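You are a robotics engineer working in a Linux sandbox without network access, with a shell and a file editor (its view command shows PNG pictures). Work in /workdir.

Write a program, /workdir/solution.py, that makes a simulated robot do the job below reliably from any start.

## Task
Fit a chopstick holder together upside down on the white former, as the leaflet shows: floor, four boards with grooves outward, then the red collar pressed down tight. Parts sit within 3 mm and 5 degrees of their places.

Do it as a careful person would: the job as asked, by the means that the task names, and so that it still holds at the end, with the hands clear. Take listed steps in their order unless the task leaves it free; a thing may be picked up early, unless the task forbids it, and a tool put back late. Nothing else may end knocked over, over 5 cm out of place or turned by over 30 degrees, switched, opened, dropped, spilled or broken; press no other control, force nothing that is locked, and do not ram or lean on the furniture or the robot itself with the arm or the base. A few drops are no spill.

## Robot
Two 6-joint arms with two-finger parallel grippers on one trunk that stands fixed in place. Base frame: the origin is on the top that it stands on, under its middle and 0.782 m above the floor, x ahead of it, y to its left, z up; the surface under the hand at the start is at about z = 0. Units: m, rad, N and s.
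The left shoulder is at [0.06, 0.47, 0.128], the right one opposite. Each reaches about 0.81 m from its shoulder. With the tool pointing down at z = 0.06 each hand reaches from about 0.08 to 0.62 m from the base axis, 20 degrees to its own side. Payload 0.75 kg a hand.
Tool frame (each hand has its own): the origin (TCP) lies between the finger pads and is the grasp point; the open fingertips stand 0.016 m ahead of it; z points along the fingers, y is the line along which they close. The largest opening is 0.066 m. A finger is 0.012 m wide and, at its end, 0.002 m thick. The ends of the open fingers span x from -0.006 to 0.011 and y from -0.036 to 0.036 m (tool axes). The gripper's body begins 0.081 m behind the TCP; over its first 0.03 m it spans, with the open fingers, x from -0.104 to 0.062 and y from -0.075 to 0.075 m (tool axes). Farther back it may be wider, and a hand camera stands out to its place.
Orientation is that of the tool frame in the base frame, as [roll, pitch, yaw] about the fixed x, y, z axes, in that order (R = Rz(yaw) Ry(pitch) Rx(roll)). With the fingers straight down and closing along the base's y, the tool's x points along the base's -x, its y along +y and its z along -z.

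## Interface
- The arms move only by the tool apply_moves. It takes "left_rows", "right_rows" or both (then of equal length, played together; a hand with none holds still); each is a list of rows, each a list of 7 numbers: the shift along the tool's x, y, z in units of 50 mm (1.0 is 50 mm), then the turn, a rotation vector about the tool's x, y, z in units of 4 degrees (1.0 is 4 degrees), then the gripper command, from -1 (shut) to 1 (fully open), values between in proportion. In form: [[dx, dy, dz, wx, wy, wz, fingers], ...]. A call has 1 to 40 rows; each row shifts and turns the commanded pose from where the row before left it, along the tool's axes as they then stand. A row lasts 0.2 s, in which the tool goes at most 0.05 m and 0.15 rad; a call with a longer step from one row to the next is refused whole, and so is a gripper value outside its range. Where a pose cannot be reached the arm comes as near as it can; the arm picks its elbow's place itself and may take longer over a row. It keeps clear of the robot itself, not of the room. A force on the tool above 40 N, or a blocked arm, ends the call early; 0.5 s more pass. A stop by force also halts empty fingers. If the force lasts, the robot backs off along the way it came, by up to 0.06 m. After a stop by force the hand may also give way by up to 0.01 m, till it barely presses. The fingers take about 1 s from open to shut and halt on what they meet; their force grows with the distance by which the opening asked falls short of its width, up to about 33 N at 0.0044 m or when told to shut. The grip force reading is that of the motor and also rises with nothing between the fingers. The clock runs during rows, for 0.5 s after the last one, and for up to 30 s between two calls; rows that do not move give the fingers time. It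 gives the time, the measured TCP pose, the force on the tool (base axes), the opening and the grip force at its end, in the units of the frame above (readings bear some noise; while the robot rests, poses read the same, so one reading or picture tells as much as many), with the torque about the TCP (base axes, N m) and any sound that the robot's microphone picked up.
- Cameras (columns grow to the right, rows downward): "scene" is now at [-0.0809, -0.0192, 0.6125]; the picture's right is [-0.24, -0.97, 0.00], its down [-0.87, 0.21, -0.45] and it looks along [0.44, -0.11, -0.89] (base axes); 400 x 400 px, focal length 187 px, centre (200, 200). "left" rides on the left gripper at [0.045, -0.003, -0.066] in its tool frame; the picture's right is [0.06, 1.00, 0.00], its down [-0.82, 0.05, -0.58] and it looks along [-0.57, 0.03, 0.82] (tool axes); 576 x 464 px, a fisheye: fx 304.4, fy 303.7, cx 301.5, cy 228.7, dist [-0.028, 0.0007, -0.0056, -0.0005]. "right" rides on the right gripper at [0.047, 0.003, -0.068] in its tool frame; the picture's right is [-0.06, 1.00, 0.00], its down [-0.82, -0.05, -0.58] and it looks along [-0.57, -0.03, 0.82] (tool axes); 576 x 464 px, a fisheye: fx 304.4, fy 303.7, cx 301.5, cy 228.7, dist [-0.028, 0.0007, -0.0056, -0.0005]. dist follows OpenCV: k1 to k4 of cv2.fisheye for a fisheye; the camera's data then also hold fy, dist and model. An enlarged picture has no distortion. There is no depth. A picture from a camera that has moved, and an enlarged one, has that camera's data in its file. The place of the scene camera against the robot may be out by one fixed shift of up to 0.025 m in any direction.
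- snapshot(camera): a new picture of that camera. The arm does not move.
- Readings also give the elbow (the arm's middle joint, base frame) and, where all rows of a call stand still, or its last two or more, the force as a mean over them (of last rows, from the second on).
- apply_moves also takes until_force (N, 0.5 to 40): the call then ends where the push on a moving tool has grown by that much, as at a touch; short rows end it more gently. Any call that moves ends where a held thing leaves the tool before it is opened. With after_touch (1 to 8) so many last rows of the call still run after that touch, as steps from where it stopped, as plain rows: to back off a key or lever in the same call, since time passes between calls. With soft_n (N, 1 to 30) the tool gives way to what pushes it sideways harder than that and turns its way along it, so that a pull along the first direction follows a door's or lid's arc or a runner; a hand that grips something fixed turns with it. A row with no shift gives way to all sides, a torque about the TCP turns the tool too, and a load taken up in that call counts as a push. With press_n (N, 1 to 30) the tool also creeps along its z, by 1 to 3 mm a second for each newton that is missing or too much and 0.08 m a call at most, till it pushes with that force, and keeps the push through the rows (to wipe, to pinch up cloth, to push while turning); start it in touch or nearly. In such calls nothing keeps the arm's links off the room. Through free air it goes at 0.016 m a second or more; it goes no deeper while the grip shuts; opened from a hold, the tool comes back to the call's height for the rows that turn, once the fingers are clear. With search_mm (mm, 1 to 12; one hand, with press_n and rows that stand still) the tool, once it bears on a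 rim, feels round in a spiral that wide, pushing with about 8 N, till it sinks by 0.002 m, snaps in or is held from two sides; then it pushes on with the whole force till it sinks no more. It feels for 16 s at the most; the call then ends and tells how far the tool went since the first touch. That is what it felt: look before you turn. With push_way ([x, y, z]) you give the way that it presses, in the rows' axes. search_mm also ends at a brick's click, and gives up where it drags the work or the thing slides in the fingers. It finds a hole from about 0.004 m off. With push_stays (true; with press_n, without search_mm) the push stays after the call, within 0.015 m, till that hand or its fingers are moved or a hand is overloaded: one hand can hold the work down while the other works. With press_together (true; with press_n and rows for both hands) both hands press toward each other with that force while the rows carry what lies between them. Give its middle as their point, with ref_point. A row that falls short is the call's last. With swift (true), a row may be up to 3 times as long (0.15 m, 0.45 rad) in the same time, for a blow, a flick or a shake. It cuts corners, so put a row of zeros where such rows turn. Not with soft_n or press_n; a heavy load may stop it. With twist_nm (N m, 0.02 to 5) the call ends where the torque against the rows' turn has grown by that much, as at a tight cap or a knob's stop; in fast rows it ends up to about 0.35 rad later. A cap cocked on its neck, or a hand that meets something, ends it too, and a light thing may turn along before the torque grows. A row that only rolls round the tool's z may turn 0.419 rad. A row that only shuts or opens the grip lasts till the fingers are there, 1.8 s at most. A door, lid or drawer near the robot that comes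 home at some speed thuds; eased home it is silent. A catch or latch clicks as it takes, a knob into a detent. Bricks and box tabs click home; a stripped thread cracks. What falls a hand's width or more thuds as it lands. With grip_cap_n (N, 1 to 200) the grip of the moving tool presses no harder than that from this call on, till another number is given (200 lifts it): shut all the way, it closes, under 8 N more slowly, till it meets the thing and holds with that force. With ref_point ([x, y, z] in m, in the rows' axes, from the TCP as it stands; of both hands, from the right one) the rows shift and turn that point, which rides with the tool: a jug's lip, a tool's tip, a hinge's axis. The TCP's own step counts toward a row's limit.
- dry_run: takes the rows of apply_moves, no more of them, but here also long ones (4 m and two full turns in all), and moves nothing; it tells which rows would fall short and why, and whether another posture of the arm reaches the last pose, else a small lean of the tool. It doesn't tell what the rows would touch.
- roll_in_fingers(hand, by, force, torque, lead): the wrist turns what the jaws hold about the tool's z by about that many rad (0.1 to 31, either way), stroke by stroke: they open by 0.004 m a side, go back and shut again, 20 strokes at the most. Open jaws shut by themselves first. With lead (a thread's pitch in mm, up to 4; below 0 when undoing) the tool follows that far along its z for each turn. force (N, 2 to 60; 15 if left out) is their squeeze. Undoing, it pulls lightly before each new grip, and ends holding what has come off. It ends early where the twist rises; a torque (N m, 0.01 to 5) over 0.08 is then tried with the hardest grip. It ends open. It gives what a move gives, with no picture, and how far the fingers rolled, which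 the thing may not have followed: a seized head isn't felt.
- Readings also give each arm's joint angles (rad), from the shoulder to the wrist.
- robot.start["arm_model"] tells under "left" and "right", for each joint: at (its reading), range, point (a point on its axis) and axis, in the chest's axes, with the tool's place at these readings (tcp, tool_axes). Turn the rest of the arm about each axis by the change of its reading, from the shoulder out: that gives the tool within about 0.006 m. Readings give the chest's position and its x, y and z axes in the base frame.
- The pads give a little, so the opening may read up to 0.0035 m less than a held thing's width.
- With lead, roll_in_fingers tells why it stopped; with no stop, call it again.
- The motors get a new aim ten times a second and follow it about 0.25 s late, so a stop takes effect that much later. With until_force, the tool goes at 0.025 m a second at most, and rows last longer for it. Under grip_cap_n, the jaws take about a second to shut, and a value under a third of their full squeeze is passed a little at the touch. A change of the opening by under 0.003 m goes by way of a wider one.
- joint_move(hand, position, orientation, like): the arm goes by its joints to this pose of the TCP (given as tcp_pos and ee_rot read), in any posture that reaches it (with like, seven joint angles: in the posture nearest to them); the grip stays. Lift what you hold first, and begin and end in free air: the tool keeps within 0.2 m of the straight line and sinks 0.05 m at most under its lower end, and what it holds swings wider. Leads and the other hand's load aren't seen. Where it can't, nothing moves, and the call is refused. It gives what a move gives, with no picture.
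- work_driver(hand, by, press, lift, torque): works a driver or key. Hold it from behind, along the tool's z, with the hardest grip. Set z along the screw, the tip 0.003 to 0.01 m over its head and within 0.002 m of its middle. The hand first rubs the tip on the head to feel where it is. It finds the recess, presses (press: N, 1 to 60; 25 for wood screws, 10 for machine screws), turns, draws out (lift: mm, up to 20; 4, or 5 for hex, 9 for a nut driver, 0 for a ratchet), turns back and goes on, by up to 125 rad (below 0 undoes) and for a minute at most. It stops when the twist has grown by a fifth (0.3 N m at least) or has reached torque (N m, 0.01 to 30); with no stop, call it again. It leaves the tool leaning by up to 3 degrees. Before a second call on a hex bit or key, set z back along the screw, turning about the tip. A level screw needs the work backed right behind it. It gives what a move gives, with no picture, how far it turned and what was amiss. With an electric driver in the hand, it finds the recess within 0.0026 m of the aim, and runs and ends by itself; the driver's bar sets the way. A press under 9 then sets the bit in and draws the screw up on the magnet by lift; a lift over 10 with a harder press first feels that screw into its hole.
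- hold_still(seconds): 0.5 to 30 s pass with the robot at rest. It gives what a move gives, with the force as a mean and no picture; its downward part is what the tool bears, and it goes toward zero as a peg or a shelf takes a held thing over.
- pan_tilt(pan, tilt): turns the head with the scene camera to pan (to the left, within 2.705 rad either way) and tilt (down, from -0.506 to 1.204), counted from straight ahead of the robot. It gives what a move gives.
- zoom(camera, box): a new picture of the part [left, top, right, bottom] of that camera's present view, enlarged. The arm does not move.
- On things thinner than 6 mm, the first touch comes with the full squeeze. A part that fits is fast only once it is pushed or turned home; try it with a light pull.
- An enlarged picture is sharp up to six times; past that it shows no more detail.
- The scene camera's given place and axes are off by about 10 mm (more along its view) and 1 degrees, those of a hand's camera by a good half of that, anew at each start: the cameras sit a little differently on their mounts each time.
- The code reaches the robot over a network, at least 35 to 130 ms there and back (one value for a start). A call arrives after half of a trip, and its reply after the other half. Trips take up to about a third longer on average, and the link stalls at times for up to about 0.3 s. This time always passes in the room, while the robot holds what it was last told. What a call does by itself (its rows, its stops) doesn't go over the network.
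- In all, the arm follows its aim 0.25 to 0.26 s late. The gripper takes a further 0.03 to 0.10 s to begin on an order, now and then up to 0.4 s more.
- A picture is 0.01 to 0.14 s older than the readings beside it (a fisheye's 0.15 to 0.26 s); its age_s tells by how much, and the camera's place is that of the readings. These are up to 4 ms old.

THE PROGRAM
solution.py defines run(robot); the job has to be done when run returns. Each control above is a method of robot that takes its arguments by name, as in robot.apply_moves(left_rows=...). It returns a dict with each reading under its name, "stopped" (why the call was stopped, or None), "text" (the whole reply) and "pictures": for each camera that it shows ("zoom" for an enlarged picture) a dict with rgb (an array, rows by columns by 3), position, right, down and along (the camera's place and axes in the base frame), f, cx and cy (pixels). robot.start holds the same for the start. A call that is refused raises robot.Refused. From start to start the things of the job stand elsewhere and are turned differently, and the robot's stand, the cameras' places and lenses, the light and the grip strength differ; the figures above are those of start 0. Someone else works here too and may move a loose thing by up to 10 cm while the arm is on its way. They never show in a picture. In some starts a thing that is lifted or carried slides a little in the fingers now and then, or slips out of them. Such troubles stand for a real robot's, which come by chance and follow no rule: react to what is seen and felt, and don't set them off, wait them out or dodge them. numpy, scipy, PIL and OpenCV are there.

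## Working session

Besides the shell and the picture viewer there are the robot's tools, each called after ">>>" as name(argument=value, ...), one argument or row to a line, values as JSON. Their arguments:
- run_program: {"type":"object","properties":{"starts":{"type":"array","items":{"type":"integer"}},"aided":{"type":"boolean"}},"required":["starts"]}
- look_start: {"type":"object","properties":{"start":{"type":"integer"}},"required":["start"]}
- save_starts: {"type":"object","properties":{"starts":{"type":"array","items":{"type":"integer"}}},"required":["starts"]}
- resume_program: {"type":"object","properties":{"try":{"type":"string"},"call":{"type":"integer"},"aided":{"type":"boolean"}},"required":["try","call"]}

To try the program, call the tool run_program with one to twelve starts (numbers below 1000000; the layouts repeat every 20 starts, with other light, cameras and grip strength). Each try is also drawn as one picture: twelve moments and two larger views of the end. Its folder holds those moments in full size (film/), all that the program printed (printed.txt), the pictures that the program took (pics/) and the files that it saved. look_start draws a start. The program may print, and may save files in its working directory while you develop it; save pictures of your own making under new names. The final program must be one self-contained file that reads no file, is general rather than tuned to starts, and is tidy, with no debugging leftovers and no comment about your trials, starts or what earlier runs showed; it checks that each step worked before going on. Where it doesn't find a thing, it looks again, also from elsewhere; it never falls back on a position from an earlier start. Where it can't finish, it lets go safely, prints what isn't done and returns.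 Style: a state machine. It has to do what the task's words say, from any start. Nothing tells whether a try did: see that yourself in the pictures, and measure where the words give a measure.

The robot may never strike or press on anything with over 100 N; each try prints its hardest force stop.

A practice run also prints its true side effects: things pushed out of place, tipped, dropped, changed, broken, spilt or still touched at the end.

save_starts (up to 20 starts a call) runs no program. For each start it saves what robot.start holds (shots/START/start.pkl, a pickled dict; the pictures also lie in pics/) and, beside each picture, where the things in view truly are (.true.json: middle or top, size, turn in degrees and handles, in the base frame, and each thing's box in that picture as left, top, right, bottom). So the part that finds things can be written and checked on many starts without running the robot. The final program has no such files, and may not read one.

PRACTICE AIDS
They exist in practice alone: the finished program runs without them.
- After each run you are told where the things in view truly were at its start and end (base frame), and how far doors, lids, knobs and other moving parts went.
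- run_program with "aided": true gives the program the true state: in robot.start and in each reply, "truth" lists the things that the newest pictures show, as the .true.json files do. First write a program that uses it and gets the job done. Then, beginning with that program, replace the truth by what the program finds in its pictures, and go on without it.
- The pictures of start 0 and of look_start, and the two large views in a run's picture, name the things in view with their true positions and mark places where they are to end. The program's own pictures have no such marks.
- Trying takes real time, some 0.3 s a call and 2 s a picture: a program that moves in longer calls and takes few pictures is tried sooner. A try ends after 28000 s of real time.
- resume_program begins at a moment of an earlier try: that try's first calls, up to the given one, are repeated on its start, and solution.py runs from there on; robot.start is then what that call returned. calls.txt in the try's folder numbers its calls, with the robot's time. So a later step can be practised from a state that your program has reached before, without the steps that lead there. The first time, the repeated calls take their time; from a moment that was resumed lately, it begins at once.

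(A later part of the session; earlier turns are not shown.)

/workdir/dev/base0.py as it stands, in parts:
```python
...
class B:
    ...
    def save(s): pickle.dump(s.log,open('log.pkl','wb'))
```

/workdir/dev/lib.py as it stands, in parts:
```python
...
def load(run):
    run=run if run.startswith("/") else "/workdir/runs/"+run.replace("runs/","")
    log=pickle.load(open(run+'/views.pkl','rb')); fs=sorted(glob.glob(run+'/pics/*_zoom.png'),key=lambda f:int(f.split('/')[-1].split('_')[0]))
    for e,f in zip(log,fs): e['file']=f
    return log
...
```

View /tmp/ends055.png

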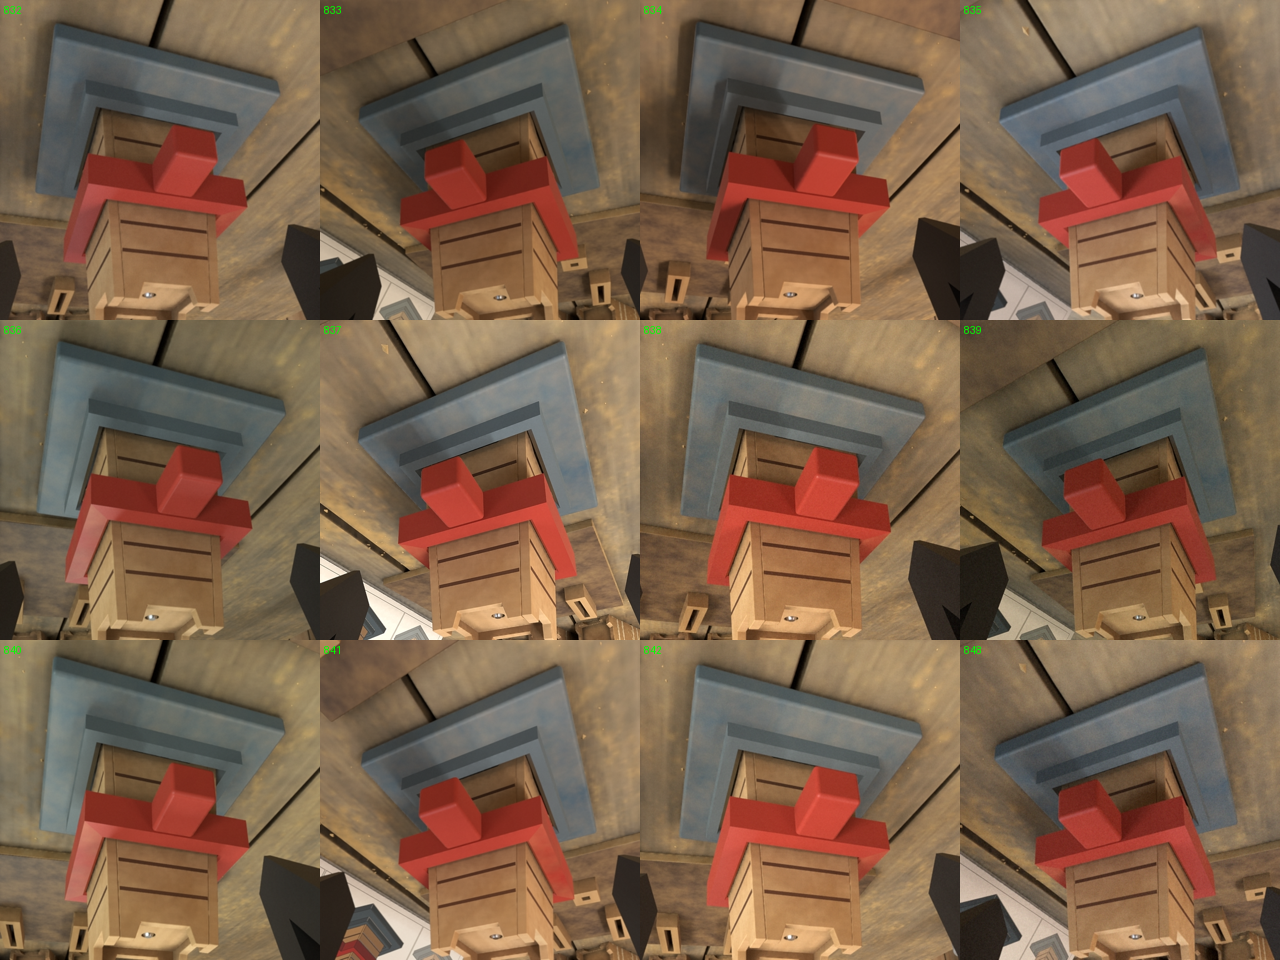

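>>> run_program(
  starts=[843,844,845,846,847,849,850,851],
)

```text
start 843: the program ran to its end; ended at 687 s after 435 calls; force stops 0; side effects: none; picture: runs/056_start843/film.png
truly, at the start (base frame, m): narrow side board middle [0.213, 0.185, 0.068], turned -86.0 degrees; narrow side board middle [0.379, -0.232, 0.068], turned -83.0 degrees; wide side board middle [0.372, 0.197, 0.068], turned -86.0 degrees; wide side board middle [0.293, 0.191, 0.068], turned -86.0 degrees; floor piece middle [0.245, 0.092, 0.028], turned -86.0 degrees; clamping collar middle [0.253, -0.363, 0.018], turned 172.0 degrees; grinder switch middle [0.448, -0.496, 0.068], slid to -0.0 (shut 0.0, open 0.012); speed dial middle [0.339, -0.518, 0.025], turned to 90.0 degrees (shut 0.0, open 180.0); angle grinder middle [0.414, -0.487, 0.034], turned -4.0 degrees; rough wooden holder middle [0.285, 0.37, 0.032], turned -160.0 degrees; rough wooden holder middle [0.37, 0.39, 0.032], turned -162.0 degrees; spindle lock button middle [0.53, -0.526, 0.037], slid to -0.0 (shut 0.0, open 0.004); rough wooden holder middle [0.455, 0.415, 0.032], turned -157.0 degrees; sanding pad middle [0.535, -0.432, 0.049], turned to -0.0 degrees (shut 0.0, open 360.0); mounted sanding disc middle [0.535, -0.422, 0.05], turned -4.0 degrees; worn sanding disc middle [0.557, -0.612, -0.021], turned -90.0 degrees
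truly, at the end (base frame, m): narrow side board middle [0.325, -0.021, 0.073], turned 180.0 degrees; narrow side board middle [0.325, -0.079, 0.073], turned 0.0 degrees; wide side board middle [0.354, -0.05, 0.073], turned 90.0 degrees; wide side board middle [0.296, -0.05, 0.073], turned -90.0 degrees; floor piece middle [0.325, -0.05, 0.116], turned -90.0 degrees; clamping collar middle [0.325, -0.05, 0.071], turned -90.0 degrees; rough wooden holder middle [0.285, 0.37, 0.032], turned -160.0 degrees; speed dial middle [0.339, -0.518, 0.025], turned to 90.0 degrees (shut 0.0, open 180.0); grinder switch middle [0.448, -0.496, 0.068], slid to -0.0 (shut 0.0, open 0.012); rough wooden holder middle [0.37, 0.39, 0.032], turned -162.0 degrees; angle grinder middle [0.414, -0.487, 0.034], turned -4.0 degrees; rough wooden holder middle [0.35, 0.54, 0.032], turned -110.0 degrees; rough wooden holder middle [0.455, 0.415, 0.032], turned -157.0 degrees; sanding pad middle [0.535, -0.432, 0.049], turned to -0.0 degrees (shut 0.0, open 360.0); mounted sanding disc middle [0.535, -0.422, 0.05], turned -4.0 degrees; parts board middle [0.299, -0.277, 0.014], turned -83.0 degrees
truly, parts that move: grinder switch slides from 0 (shut) to 12 (open) mm: -0 at the start, -0 to -0 on the way, -0 at the end; speed dial turns from 0 (shut) to 180 (open) degrees: 90 at the start, 90 to 90 on the way, 90 at the end; spindle lock button slides from 0 (shut) to 4 (open) mm: -0 at the start, -0 to -0 on the way, -0 at the end; sanding pad turns from 0 (shut) to 360 (open) degrees: -0 at the start, -0 to -0 on the way, -0 at the end
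The holder is fitted together.

start 844: the program ran to its end; ended at 660 s after 430 calls; force stops 0; side effects: none; picture: runs/056_start844/film.png
truly, at the start (base frame, m): narrow side board middle [0.255, 0.092, 0.068], turned -85.0 degrees; narrow side board middle [0.429, -0.315, 0.068], turned -90.0 degrees; wide side board middle [0.414, 0.107, 0.068], turned -85.0 degrees; wide side board middle [0.335, 0.099, 0.068], turned -85.0 degrees; floor piece middle [0.289, 0.0, 0.028], turned -85.0 degrees; clamping collar middle [0.221, -0.328, 0.018], turned 0.0 degrees; gluing former middle [0.325, -0.15, 0.06], turned -90.0 degrees; rough wooden holder middle [0.285, 0.27, 0.032], turned -160.0 degrees; parts board middle [0.334, 0.054, 0.014], turned -85.0 degrees; rough wooden holder middle [0.37, 0.29, 0.032], turned -162.0 degrees; holder leaflet middle [0.621, -0.084, 0.133], turned -87.0 degrees; rough wooden holder middle [0.455, 0.315, 0.032], turned -157.0 degrees; parts board middle [0.345, -0.35, 0.014], turned -90.0 degrees; rough wooden holder middle [0.58, 0.25, 0.059], turned -62.0 degrees; rough wooden holder middle [0.35, 0.44, 0.032], turned -110.0 degrees; rough wooden holder middle [0.525, -0.381, 0.059], turned -82.0 degrees
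truly, at the end (base frame, m): narrow side board middle [0.325, -0.121, 0.073], turned 180.0 degrees; narrow side board middle [0.325, -0.179, 0.073], turned 0.0 degrees; wide side board middle [0.354, -0.15, 0.073], turned 90.0 degrees; wide side board middle [0.296, -0.15, 0.073], turned -90.0 degrees; floor piece middle [0.325, -0.15, 0.116], turned -90.0 degrees; clamping collar middle [0.325, -0.15, 0.071], turned -90.0 degrees; rough wooden holder middle [0.35, 0.44, 0.032], turned -110.0 degrees; grinder switch middle [0.448, -0.596, 0.068], slid to -0.0 (shut 0.0, open 0.012); rough wooden holder middle [0.285, 0.27, 0.032], turned -160.0 degrees; speed dial middle [0.339, -0.618, 0.025], turned to 90.0 degrees (shut 0.0, open 180.0); rough wooden holder middle [0.37, 0.29, 0.032], turned -162.0 degrees; angle grinder middle [0.414, -0.587, 0.034], turned -4.0 degrees; hand brush middle [0.32, 0.63, 0.039], turned -82.0 degrees; parts board middle [0.345, -0.35, 0.014], turned -90.0 degrees; rough wooden holder middle [0.455, 0.315, 0.032], turned -157.0 degrees; mounted sanding disc middle [0.535, -0.522, 0.05], turned -4.0 degrees
truly, parts that move: grinder switch slides from 0 (shut) to 12 (open) mm: -0 at the start, -0 to -0 on the way, -0 at the end; sanding pad turns from 0 (shut) to 360 (open) degrees: -0 at the start, -0 to -0 on the way, -0 at the end; speed dial turns from 0 (shut) to 180 (open) degrees: 90 at the start, 90 to 90 on the way, 90 at the end
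The holder is fitted together.

start 845: the program ran to its end; ended at 619 s after 411 calls; force stops 0; side effects: none; picture: runs/056_start845/film.png
truly, at the start (base frame, m): narrow side board middle [0.185, 0.161, 0.068], turned -87.0 degrees; narrow side board middle [0.347, -0.281, 0.068], turned -93.0 degrees; wide side board middle [0.345, 0.168, 0.068], turned -87.0 degrees; wide side board middle [0.265, 0.164, 0.068], turned -87.0 degrees; floor piece middle [0.214, 0.067, 0.028], turned -87.0 degrees; clamping collar middle [0.233, -0.375, 0.018], turned 58.0 degrees; gluing former middle [0.275, -0.1, 0.06], turned -90.0 degrees; holder leaflet middle [0.512, -0.011, 0.133], turned -88.0 degrees; parts board middle [0.262, 0.119, 0.014], turned -87.0 degrees; rough wooden holder middle [0.32, 0.34, 0.032], turned -162.0 degrees; rough wooden holder middle [0.235, 0.32, 0.032], turned -160.0 degrees; rough wooden holder middle [0.405, 0.365, 0.032], turned -157.0 degrees; rough wooden holder middle [0.53, 0.3, 0.059], turned -62.0 degrees; parts board middle [0.261, -0.312, 0.014], turned -93.0 degrees; rough wooden holder middle [0.3, 0.49, 0.032], turned -110.0 degrees; rough wooden holder middle [0.475, -0.331, 0.059], turned -82.0 degrees
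truly, at the end (base frame, m): narrow side board middle [0.275, -0.071, 0.073], turned 180.0 degrees; narrow side board middle [0.275, -0.129, 0.073], turned 0.0 degrees; wide side board middle [0.304, -0.1, 0.073], turned 90.0 degrees; wide side board middle [0.246, -0.1, 0.073], turned -90.0 degrees; floor piece middle [0.275, -0.1, 0.116], turned -90.0 degrees; clamping collar middle [0.275, -0.1, 0.071], turned -90.0 degrees; grinder switch middle [0.398, -0.546, 0.068], slid to -0.0 (shut 0.0, open 0.012); rough wooden holder middle [0.32, 0.34, 0.032], turned -162.0 degrees; angle grinder middle [0.364, -0.537, 0.034], turned -4.0 degrees; rough wooden holder middle [0.235, 0.32, 0.032], turned -160.0 degrees; rough wooden holder middle [0.3, 0.49, 0.032], turned -110.0 degrees; speed dial middle [0.289, -0.568, 0.025], turned to 90.0 degrees (shut 0.0, open 180.0); rough wooden holder middle [0.405, 0.365, 0.032], turned -157.0 degrees; sanding pad middle [0.485, -0.483, 0.049], turned to -0.0 degrees (shut 0.0, open 360.0); mounted sanding disc middle [0.485, -0.472, 0.05], turned -4.0 degrees; rough wooden holder middle [0.475, -0.331, 0.059], turned -82.0 degrees
truly, parts that move: grinder switch slides from 0 (shut) to 12 (open) mm: -0 at the start, -0 to -0 on the way, -0 at the end; sanding pad turns from 0 (shut) to 360 (open) degrees: -0 at the start, -0 to -0 on the way, -0 at the end; speed dial turns from 0 (shut) to 180 (open) degrees: 90 at the start, 90 to 90 on the way, 90 at the end
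The holder is fitted together.

start 846: the program ran to its end; ended at 721 s after 469 calls; force stops 0; side effects: none; picture: runs/056_start846/film.png
truly, at the start (base frame, m): narrow side board middle [0.224, 0.21, 0.068], turned -93.0 degrees; narrow side board middle [0.398, -0.247, 0.068], turned -93.0 degrees; wide side board middle [0.384, 0.203, 0.068], turned -93.0 degrees; wide side board middle [0.304, 0.207, 0.068], turned -93.0 degrees; floor piece middle [0.246, 0.114, 0.028], turned -93.0 degrees; clamping collar middle [0.215, -0.359, 0.017], turned 171.0 degrees; gluing former middle [0.325, -0.05, 0.06], turned -90.0 degrees; rough wooden holder middle [0.37, 0.39, 0.032], turned -162.0 degrees; rough wooden holder middle [0.285, 0.37, 0.032], turned -160.0 degrees; rough wooden holder middle [0.455, 0.415, 0.032], turned -157.0 degrees; rough wooden holder middle [0.35, 0.54, 0.032], turned -110.0 degrees; parts board middle [0.298, 0.162, 0.014], turned -93.0 degrees; holder leaflet middle [0.549, 0.073, 0.133], turned -92.0 degrees; rough wooden holder middle [0.58, 0.35, 0.059], turned -62.0 degrees; wood chip middle [0.54, 0.494, 0.004], turned 108.0 degrees; parts board middle [0.312, -0.279, 0.014], turned -93.0 degrees
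truly, at the end (base frame, m): narrow side board middle [0.325, -0.021, 0.073], turned 180.0 degrees; narrow side board middle [0.325, -0.079, 0.073], turned 0.0 degrees; wide side board middle [0.354, -0.05, 0.073], turned 90.0 degrees; wide side board middle [0.296, -0.05, 0.073], turned -90.0 degrees; floor piece middle [0.325, -0.05, 0.116], turned -90.0 degrees; clamping collar middle [0.325, -0.05, 0.07], turned 90.0 degrees; rough wooden holder middle [0.285, 0.37, 0.032], turned -160.0 degrees; speed dial middle [0.339, -0.518, 0.025], turned to 90.0 degrees (shut 0.0, open 180.0); grinder switch middle [0.448, -0.496, 0.068], slid to -0.0 (shut 0.0, open 0.012); rough wooden holder middle [0.37, 0.39, 0.032], turned -162.0 degrees; angle grinder middle [0.414, -0.487, 0.034], turned -4.0 degrees; rough wooden holder middle [0.35, 0.54, 0.032], turned -110.0 degrees; rough wooden holder middle [0.455, 0.415, 0.032], turned -157.0 degrees; sanding pad middle [0.535, -0.433, 0.049], turned to -0.0 degrees (shut 0.0, open 360.0); mounted sanding disc middle [0.535, -0.422, 0.05], turned -4.0 degrees; parts board middle [0.312, -0.279, 0.014], turned -93.0 degrees
truly, parts that move: grinder switch slides from 0 (shut) to 12 (open) mm: -0 at the start, -0 to -0 on the way, -0 at the end; sanding pad turns from 0 (shut) to 360 (open) degrees: -0 at the start, -0 to -0 on the way, -0 at the end; speed dial turns from 0 (shut) to 180 (open) degrees: 90 at the start, 90 to 90 on the way, 90 at the end
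The holder is fitted together.

start 847: the program ran to its end; ended at 777 s after 526 calls; force stops 0; side effects: none; picture: runs/056_start847/film.png
truly, at the start (base frame, m): narrow side board middle [0.239, 0.216, 0.068], turned -95.0 degrees; narrow side board middle [0.381, -0.238, 0.068], turned -79.0 degrees; wide side board middle [0.399, 0.201, 0.068], turned -95.0 degrees; wide side board middle [0.319, 0.209, 0.068], turned -95.0 degrees; floor piece middle [0.256, 0.119, 0.028], turned -95.0 degrees; clamping collar middle [0.234, -0.321, 0.018], turned -141.0 degrees; grinder switch middle [0.448, -0.496, 0.068], slid to -0.0 (shut 0.0, open 0.012); angle grinder middle [0.414, -0.487, 0.034], turned -4.0 degrees; speed dial middle [0.339, -0.518, 0.025], turned to 90.0 degrees (shut 0.0, open 180.0); spindle lock button middle [0.53, -0.526, 0.037], slid to -0.0 (shut 0.0, open 0.004); sanding pad middle [0.535, -0.433, 0.049], turned to -0.0 degrees (shut 0.0, open 360.0); mounted sanding disc middle [0.535, -0.422, 0.05], turned -4.0 degrees; worn sanding disc middle [0.557, -0.612, -0.021], turned -90.0 degrees; rough wooden holder middle [0.285, 0.37, 0.032], turned -160.0 degrees; rough wooden holder middle [0.37, 0.39, 0.032], turned -162.0 degrees; rough wooden holder middle [0.455, 0.415, 0.032], turned -157.0 degrees
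truly, at the end (base frame, m): narrow side board middle [0.325, -0.021, 0.073], turned 180.0 degrees; narrow side board middle [0.325, -0.079, 0.073], turned 0.0 degrees; wide side board middle [0.354, -0.05, 0.073], turned 90.0 degrees; wide side board middle [0.296, -0.05, 0.073], turned -90.0 degrees; floor piece middle [0.325, -0.05, 0.116], turned -90.0 degrees; clamping collar middle [0.325, -0.05, 0.071], turned -90.0 degrees; rough wooden holder middle [0.285, 0.37, 0.032], turned -160.0 degrees; grinder switch middle [0.448, -0.496, 0.068], slid to -0.0 (shut 0.0, open 0.012); speed dial middle [0.339, -0.518, 0.025], turned to 90.0 degrees (shut 0.0, open 180.0); rough wooden holder middle [0.37, 0.39, 0.032], turned -162.0 degrees; angle grinder middle [0.414, -0.487, 0.034], turned -4.0 degrees; rough wooden holder middle [0.35, 0.54, 0.032], turned -110.0 degrees; rough wooden holder middle [0.455, 0.415, 0.032], turned -157.0 degrees; sanding pad middle [0.535, -0.433, 0.049], turned to -0.0 degrees (shut 0.0, open 360.0); mounted sanding disc middle [0.535, -0.422, 0.05], turned -4.0 degrees; parts board middle [0.305, -0.289, 0.014], turned -79.0 degrees
truly, parts that move: grinder switch slides from 0 (shut) to 12 (open) mm: -0 at the start, -0 to -0 on the way, -0 at the end; speed dial turns from 0 (shut) to 180 (open) degrees: 90 at the start, 90 to 90 on the way, 90 at the end; spindle lock button slides from 0 (shut) to 4 (open) mm: -0 at the start, -0 to -0 on the way, -0 at the end; sanding pad turns from 0 (shut) to 360 (open) degrees: -0 at the start, -0 to -0 on the way, -0 at the end
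Trouble in PICK: stopped in row 7 (right hand): the held thing left the tool; the commanded pose is now the measured one
The holder is fitted together.

start 849: the program ran to its end; ended at 663 s after 436 calls; force stops 0; side effects: none; picture: runs/056_start849/film.png
truly, at the start (base frame, m): narrow side board middle [0.26, 0.198, 0.068], turned -89.0 degrees; narrow side board middle [0.432, -0.221, 0.068], turned -89.0 degrees; wide side board middle [0.42, 0.2, 0.068], turned -89.0 degrees; wide side board middle [0.34, 0.199, 0.068], turned -89.0 degrees; floor piece middle [0.287, 0.103, 0.028], turned -89.0 degrees; clamping collar middle [0.218, -0.218, 0.017], turned 11.0 degrees; grinder switch middle [0.448, -0.496, 0.068], slid to -0.0 (shut 0.0, open 0.012); angle grinder middle [0.414, -0.487, 0.034], turned -4.0 degrees; speed dial middle [0.339, -0.518, 0.025], turned to 90.0 degrees (shut 0.0, open 180.0); sanding pad middle [0.535, -0.432, 0.049], turned to -0.0 degrees (shut 0.0, open 360.0); mounted sanding disc middle [0.535, -0.422, 0.05], turned -4.0 degrees; rough wooden holder middle [0.285, 0.37, 0.032], turned -160.0 degrees; rough wooden holder middle [0.37, 0.39, 0.032], turned -162.0 degrees; parts board middle [0.336, 0.154, 0.014], turned -89.0 degrees; rough wooden holder middle [0.525, -0.281, 0.059], turned -82.0 degrees; rough wooden holder middle [0.455, 0.415, 0.032], turned -157.0 degrees
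truly, at the end (base frame, m): narrow side board middle [0.325, -0.021, 0.073], turned -180.0 degrees; narrow side board middle [0.325, -0.079, 0.073], turned 0.0 degrees; wide side board middle [0.354, -0.05, 0.073], turned 90.0 degrees; wide side board middle [0.296, -0.05, 0.073], turned -90.0 degrees; floor piece middle [0.325, -0.05, 0.116], turned -90.0 degrees; clamping collar middle [0.325, -0.05, 0.071], turned 90.0 degrees; rough wooden holder middle [0.285, 0.37, 0.032], turned -160.0 degrees; grinder switch middle [0.448, -0.496, 0.068], slid to -0.0 (shut 0.0, open 0.012); speed dial middle [0.339, -0.518, 0.025], turned to 90.0 degrees (shut 0.0, open 180.0); rough wooden holder middle [0.37, 0.39, 0.032], turned -162.0 degrees; angle grinder middle [0.414, -0.487, 0.034], turned -4.0 degrees; rough wooden holder middle [0.35, 0.54, 0.032], turned -110.0 degrees; rough wooden holder middle [0.455, 0.415, 0.032], turned -157.0 degrees; sanding pad middle [0.535, -0.432, 0.049], turned to -0.0 degrees (shut 0.0, open 360.0); mounted sanding disc middle [0.535, -0.422, 0.05], turned -4.0 degrees; parts board middle [0.348, -0.257, 0.014], turned -89.0 degrees
truly, parts that move: grinder switch slides from 0 (shut) to 12 (open) mm: -0 at the start, -0 to -0 on the way, -0 at the end; speed dial turns from 0 (shut) to 180 (open) degrees: 90 at the start, 90 to 90 on the way, 90 at the end; sanding pad turns from 0 (shut) to 360 (open) degrees: -0 at the start, -0 to -0 on the way, -0 at the end
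The holder is fitted together.

start 850: the program ran to its end; ended at 711 s after 465 calls; force stops 0; side effects: none; picture: runs/056_start850/film.png
truly, at the start (base frame, m): narrow side board middle [0.241, 0.103, 0.068], turned -88.0 degrees; narrow side board middle [0.426, -0.333, 0.068], turned -94.0 degrees; wide side board middle [0.401, 0.109, 0.068], turned -88.0 degrees; wide side board middle [0.321, 0.106, 0.068], turned -88.0 degrees; floor piece middle [0.27, 0.009, 0.028], turned -88.0 degrees; clamping collar middle [0.285, -0.34, 0.018], turned 82.0 degrees; gluing former middle [0.325, -0.15, 0.06], turned -90.0 degrees; rough wooden holder middle [0.285, 0.27, 0.032], turned -160.0 degrees; parts board middle [0.318, 0.061, 0.014], turned -88.0 degrees; rough wooden holder middle [0.37, 0.29, 0.032], turned -162.0 degrees; rough wooden holder middle [0.455, 0.315, 0.032], turned -157.0 degrees; parts board middle [0.339, -0.361, 0.014], turned -94.0 degrees; holder leaflet middle [0.599, -0.035, 0.133], turned -93.0 degrees; rough wooden holder middle [0.58, 0.25, 0.059], turned -62.0 degrees; rough wooden holder middle [0.35, 0.44, 0.032], turned -110.0 degrees; rough wooden holder middle [0.525, -0.381, 0.059], turned -82.0 degrees
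truly, at the end (base frame, m): narrow side board middle [0.325, -0.121, 0.073], turned 180.0 degrees; narrow side board middle [0.325, -0.179, 0.073], turned 0.0 degrees; wide side board middle [0.354, -0.15, 0.073], turned 90.0 degrees; wide side board middle [0.296, -0.15, 0.073], turned -90.0 degrees; floor piece middle [0.325, -0.15, 0.116], turned -90.0 degrees; clamping collar middle [0.325, -0.15, 0.071], turned 90.0 degrees; rough wooden holder middle [0.35, 0.44, 0.032], turned -110.0 degrees; grinder switch middle [0.448, -0.596, 0.068], slid to -0.0 (shut 0.0, open 0.012); rough wooden holder middle [0.285, 0.27, 0.032], turned -160.0 degrees; speed dial middle [0.339, -0.618, 0.025], turned to 90.0 degrees (shut 0.0, open 180.0); rough wooden holder middle [0.37, 0.29, 0.032], turned -162.0 degrees; angle grinder middle [0.414, -0.587, 0.034], turned -4.0 degrees; hand brush middle [0.32, 0.63, 0.039], turned -82.0 degrees; parts board middle [0.339, -0.361, 0.014], turned -94.0 degrees; rough wooden holder middle [0.455, 0.315, 0.032], turned -157.0 degrees; mounted sanding disc middle [0.535, -0.522, 0.05], turned -4.0 degrees
truly, parts that move: grinder switch slides from 0 (shut) to 12 (open) mm: -0 at the start, -0 to -0 on the way, -0 at the end; sanding pad turns from 0 (shut) to 360 (open) degrees: -0 at the start, -0 to -0 on the way, -0 at the end; speed dial turns from 0 (shut) to 180 (open) degrees: 90 at the start, 90 to 90 on the way, 90 at the end
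The holder is fitted together.

start 851: the program ran to its end; ended at 691 s after 478 calls; force stops 0; side effects: none; picture: runs/056_start851/film.png
truly, at the start (base frame, m): narrow side board middle [0.265, 0.116, 0.068], turned -88.0 degrees; narrow side board middle [0.4, -0.321, 0.068], turned -86.0 degrees; wide side board middle [0.425, 0.123, 0.068], turned -88.0 degrees; wide side board middle [0.345, 0.119, 0.068], turned -88.0 degrees; floor piece middle [0.295, 0.022, 0.028], turned -88.0 degrees; clamping collar middle [0.315, -0.34, 0.018], turned 95.0 degrees; gluing former middle [0.325, -0.15, 0.06], turned -90.0 degrees; rough wooden holder middle [0.285, 0.27, 0.032], turned -160.0 degrees; parts board middle [0.342, 0.074, 0.014], turned -88.0 degrees; rough wooden holder middle [0.37, 0.29, 0.032], turned -162.0 degrees; rough wooden holder middle [0.455, 0.315, 0.032], turned -157.0 degrees; holder leaflet middle [0.601, -0.11, 0.133], turned -90.0 degrees; rough wooden holder middle [0.58, 0.25, 0.059], turned -62.0 degrees; parts board middle [0.319, -0.362, 0.014], turned -86.0 degrees; rough wooden holder middle [0.35, 0.44, 0.032], turned -110.0 degrees; rough wooden holder middle [0.525, -0.381, 0.059], turned -82.0 degrees
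truly, at the end (base frame, m): narrow side board middle [0.325, -0.121, 0.073], turned 180.0 degrees; narrow side board middle [0.325, -0.179, 0.073], turned 0.0 degrees; wide side board middle [0.354, -0.15, 0.073], turned 90.0 degrees; wide side board middle [0.296, -0.15, 0.073], turned -90.0 degrees; floor piece middle [0.325, -0.15, 0.116], turned -90.0 degrees; clamping collar middle [0.325, -0.15, 0.071], turned 90.0 degrees; rough wooden holder middle [0.35, 0.44, 0.032], turned -110.0 degrees; grinder switch middle [0.448, -0.596, 0.068], slid to -0.0 (shut 0.0, open 0.012); rough wooden holder middle [0.285, 0.27, 0.032], turned -160.0 degrees; speed dial middle [0.339, -0.618, 0.025], turned to 90.0 degrees (shut 0.0, open 180.0); rough wooden holder middle [0.37, 0.29, 0.032], turned -162.0 degrees; angle grinder middle [0.414, -0.587, 0.034], turned -4.0 degrees; hand brush middle [0.32, 0.63, 0.039], turned -82.0 degrees; parts board middle [0.319, -0.362, 0.014], turned -86.0 degrees; rough wooden holder middle [0.455, 0.315, 0.032], turned -157.0 degrees; mounted sanding disc middle [0.535, -0.522, 0.05], turned -4.0 degrees
truly, parts that move: grinder switch slides from 0 (shut) to 12 (open) mm: -0 at the start, -0 to -0 on the way, -0 at the end; sanding pad turns from 0 (shut) to 360 (open) degrees: -0 at the start, -0 to -0 on the way, -0 at the end; speed dial turns from 0 (shut) to 180 (open) degrees: 90 at the start, 90 to 90 on the way, 90 at the end
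Trouble in PICK: the part is not where it was
The holder is fitted together.
```

```bash
cd /workdir; cmp solution.py /tmp/solution_055.py && cmp solution.py runs/056_start851/solution.py && echo same; python3 -m pyflakes solution.py 2>&1 | head; grep -n "#" solution.py | cut -c1-150; python3 - <<'EOF'
import glob, json
from PIL import Image, ImageDraw
def pics(r): return sorted(glob.glob(r+'/pics/*_zoom.png'),key=lambda f:int(f.split('/')[-1].split('_')[0]))
runs=sorted(glob.glob('/workdir/runs/056_start*'))
W=320; im=Image.new('RGB',(4*W,2*W))
for i,r in enumerate(runs):
    fs=pics(r)
    p=Image.open(fs[-3 if i%2 else -1]).convert('RGB').resize((W,W)); ImageDraw.Draw(p).text((4,4),r[-3:],fill=(0,255,0)); im.paste(p,(i%4*W,i//4*W))
im.save('/tmp/ends056.png')
W=330; im=Image.new('RGB',(4*W,3*W))
for j,r in enumerate(['055_start838','056_start847','056_start851']):
    fs=pics('/workdir/runs/'+r); ms=[json.load(open(f[:-3]+'json')) for f in fs]
    kinds=''.join(('O' if m['f']<900 else 'S') if m['position'][2]>.55 else 'h' for m in ms); print(r,kinds)
    a=kinds.index('OOO'); b=kinds.index('OOO',a+3); c=b-1
    while kinds[c]=='h': c-=1
    while kinds[c]!='h': c-=1
    for i,k in enumerate([a+2,c-1,c,b+2]):
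        p=Image.open(fs[k]).convert('RGB').resize((W,W)); ImageDraw.Draw(p).text((4,4),r[-3:]+' pic %d'%k,fill=(0,255,0)); im.paste(p,(i*W,j*W))
im.save('/tmp/troubles.png')
EOF
```

```text
same
python3.13: No module named pyflakes
26:# ---------------------------------------------------------------- poses (4 x 4 matrices)
90:# ---------------------------------------------------------------- fitting edge models to pictures
458:# ---------------------------------------------------------------- the things, in their own frames
583:# ---------------------------------------------------------------- the arms
588:SMALLEST_STEP = 0.005  # in row units; the arm does not follow less
943:# ---------------------------------------------------------------- where parts rest, belong and are held
978:    symmetry: int  # how many yaws leave it the same
979:    rest: np.ndarray  # its height on the tray
980:    stands: list  # the shapes that hold it there
981:    top: np.ndarray  # points that show from above when it is in its place
982:    holds: list  # best first
1081:COLLAR_BOTTOM = 61.8 * MM  # where it has wedged the boards tight
1098:# ---------------------------------------------------------------- the job
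1101:BENCH_SPOTS = [(0.29, y, 0.03) for y in (0.13, -0.13, -0.37)]  # the head's pictures of these cover the bench
1103:CALIBRATION_VIEWS = {  # distance from the former; yaw, lean and side lean of the tool in degrees
1114:PRESS_FORCES = (9, 12, 16, 22, 28)  # the most, in N, for each press on the collar
1115:LIGHT_PRESS = 2  # for a collar that has slid all the way down by itself
1164:    # ------------------------------------------------------------ what is known
1187:    # ------------------------------------------------------------ looking
1434:    # ------------------------------------------------------------ gripping and setting down
1626:    # ------------------------------------------------------------ the states
055_start838 OShhhhhhhhhhOOOSSSSSSSSSSSSSSSShhhhhhhhhhhhhhhhhhhhhhhhhhhhhhhhhhhhhhhhhhhhhhhhhhhhhhhhhhhhhhhhhhhhhOShhhOOOShhhhhhhhhhhhhhSSSSSSSSShhhh
056_start847 OShhhhhhhhhhOOOSSSSSSSSSSSSSSSSSSSSSShhhhhhhhhhhhhhhhhhhhhhhhhhhhhhhhhhhhhhhhhhhhhhhhhhhhhhhhhhhhhhhhhhhhhhhhhOShhhOOOShhhhhhhhhhhhhhSSSSSSSSSSSSSShhhh
056_start851 OShhhhhhhhhhOOOSSSSSSSSSSSSSSSSSShhhhhhhhhhhhhhhhhhhhhhhhhhhhhhhhhhhhhhhhhhhhhhhhhhhhhhhhhhhhhhhhhhhhhOShOOOShhhhhhhhhhhhhhSSSSSSSSSShhhh
```

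View /tmp/ends056.png

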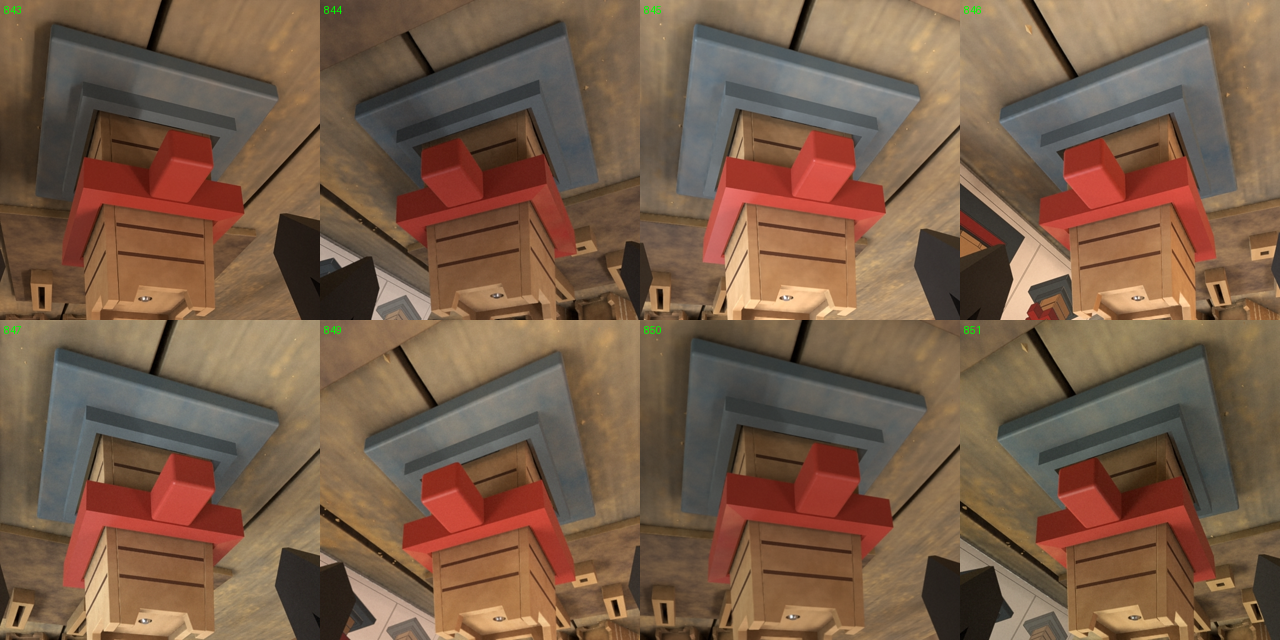

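View /tmp/troubles.png

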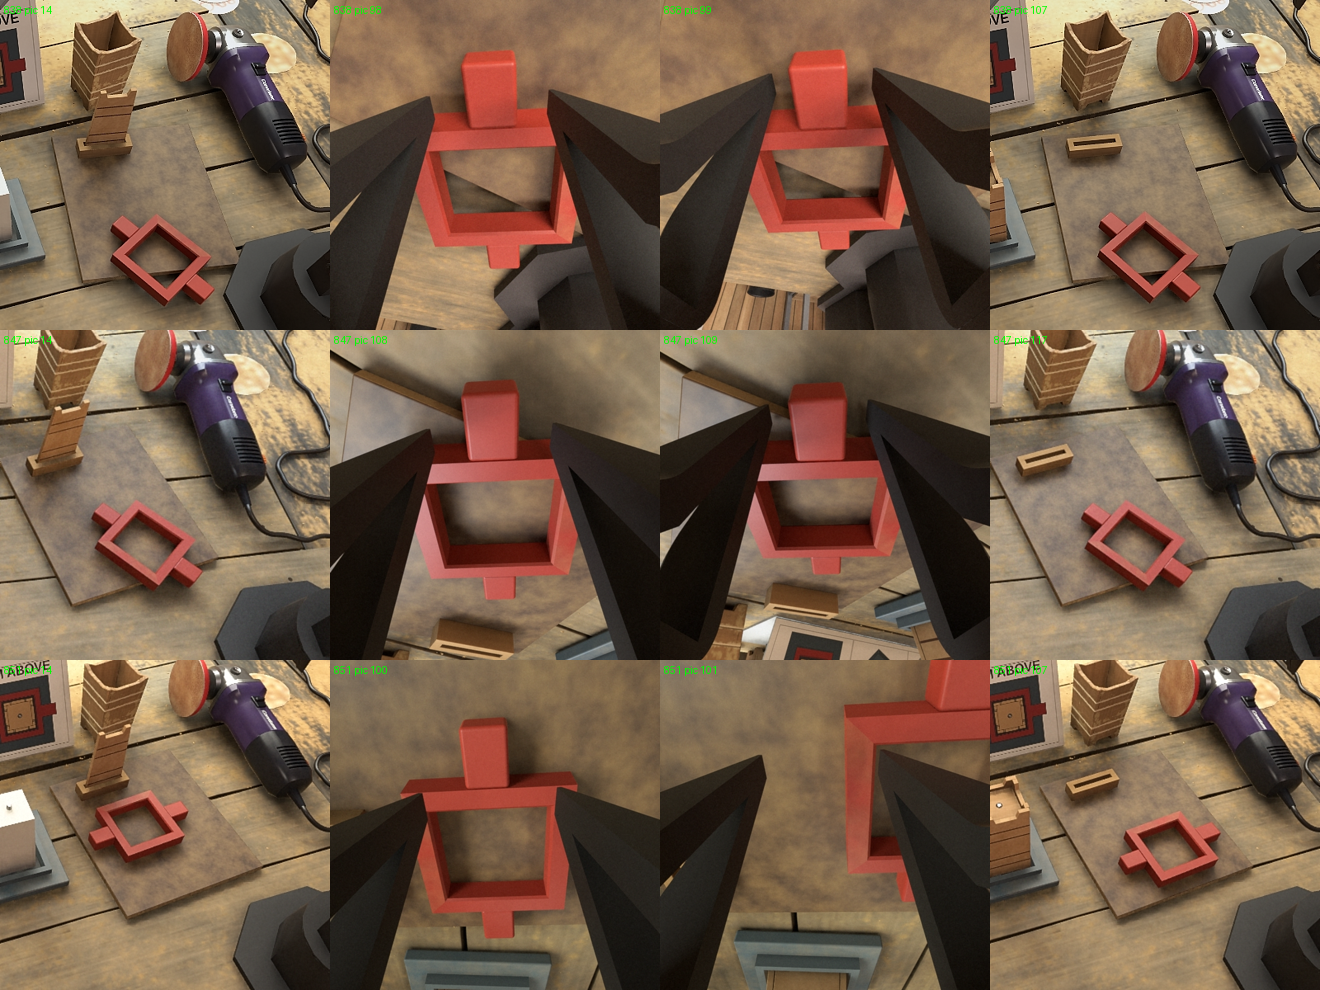

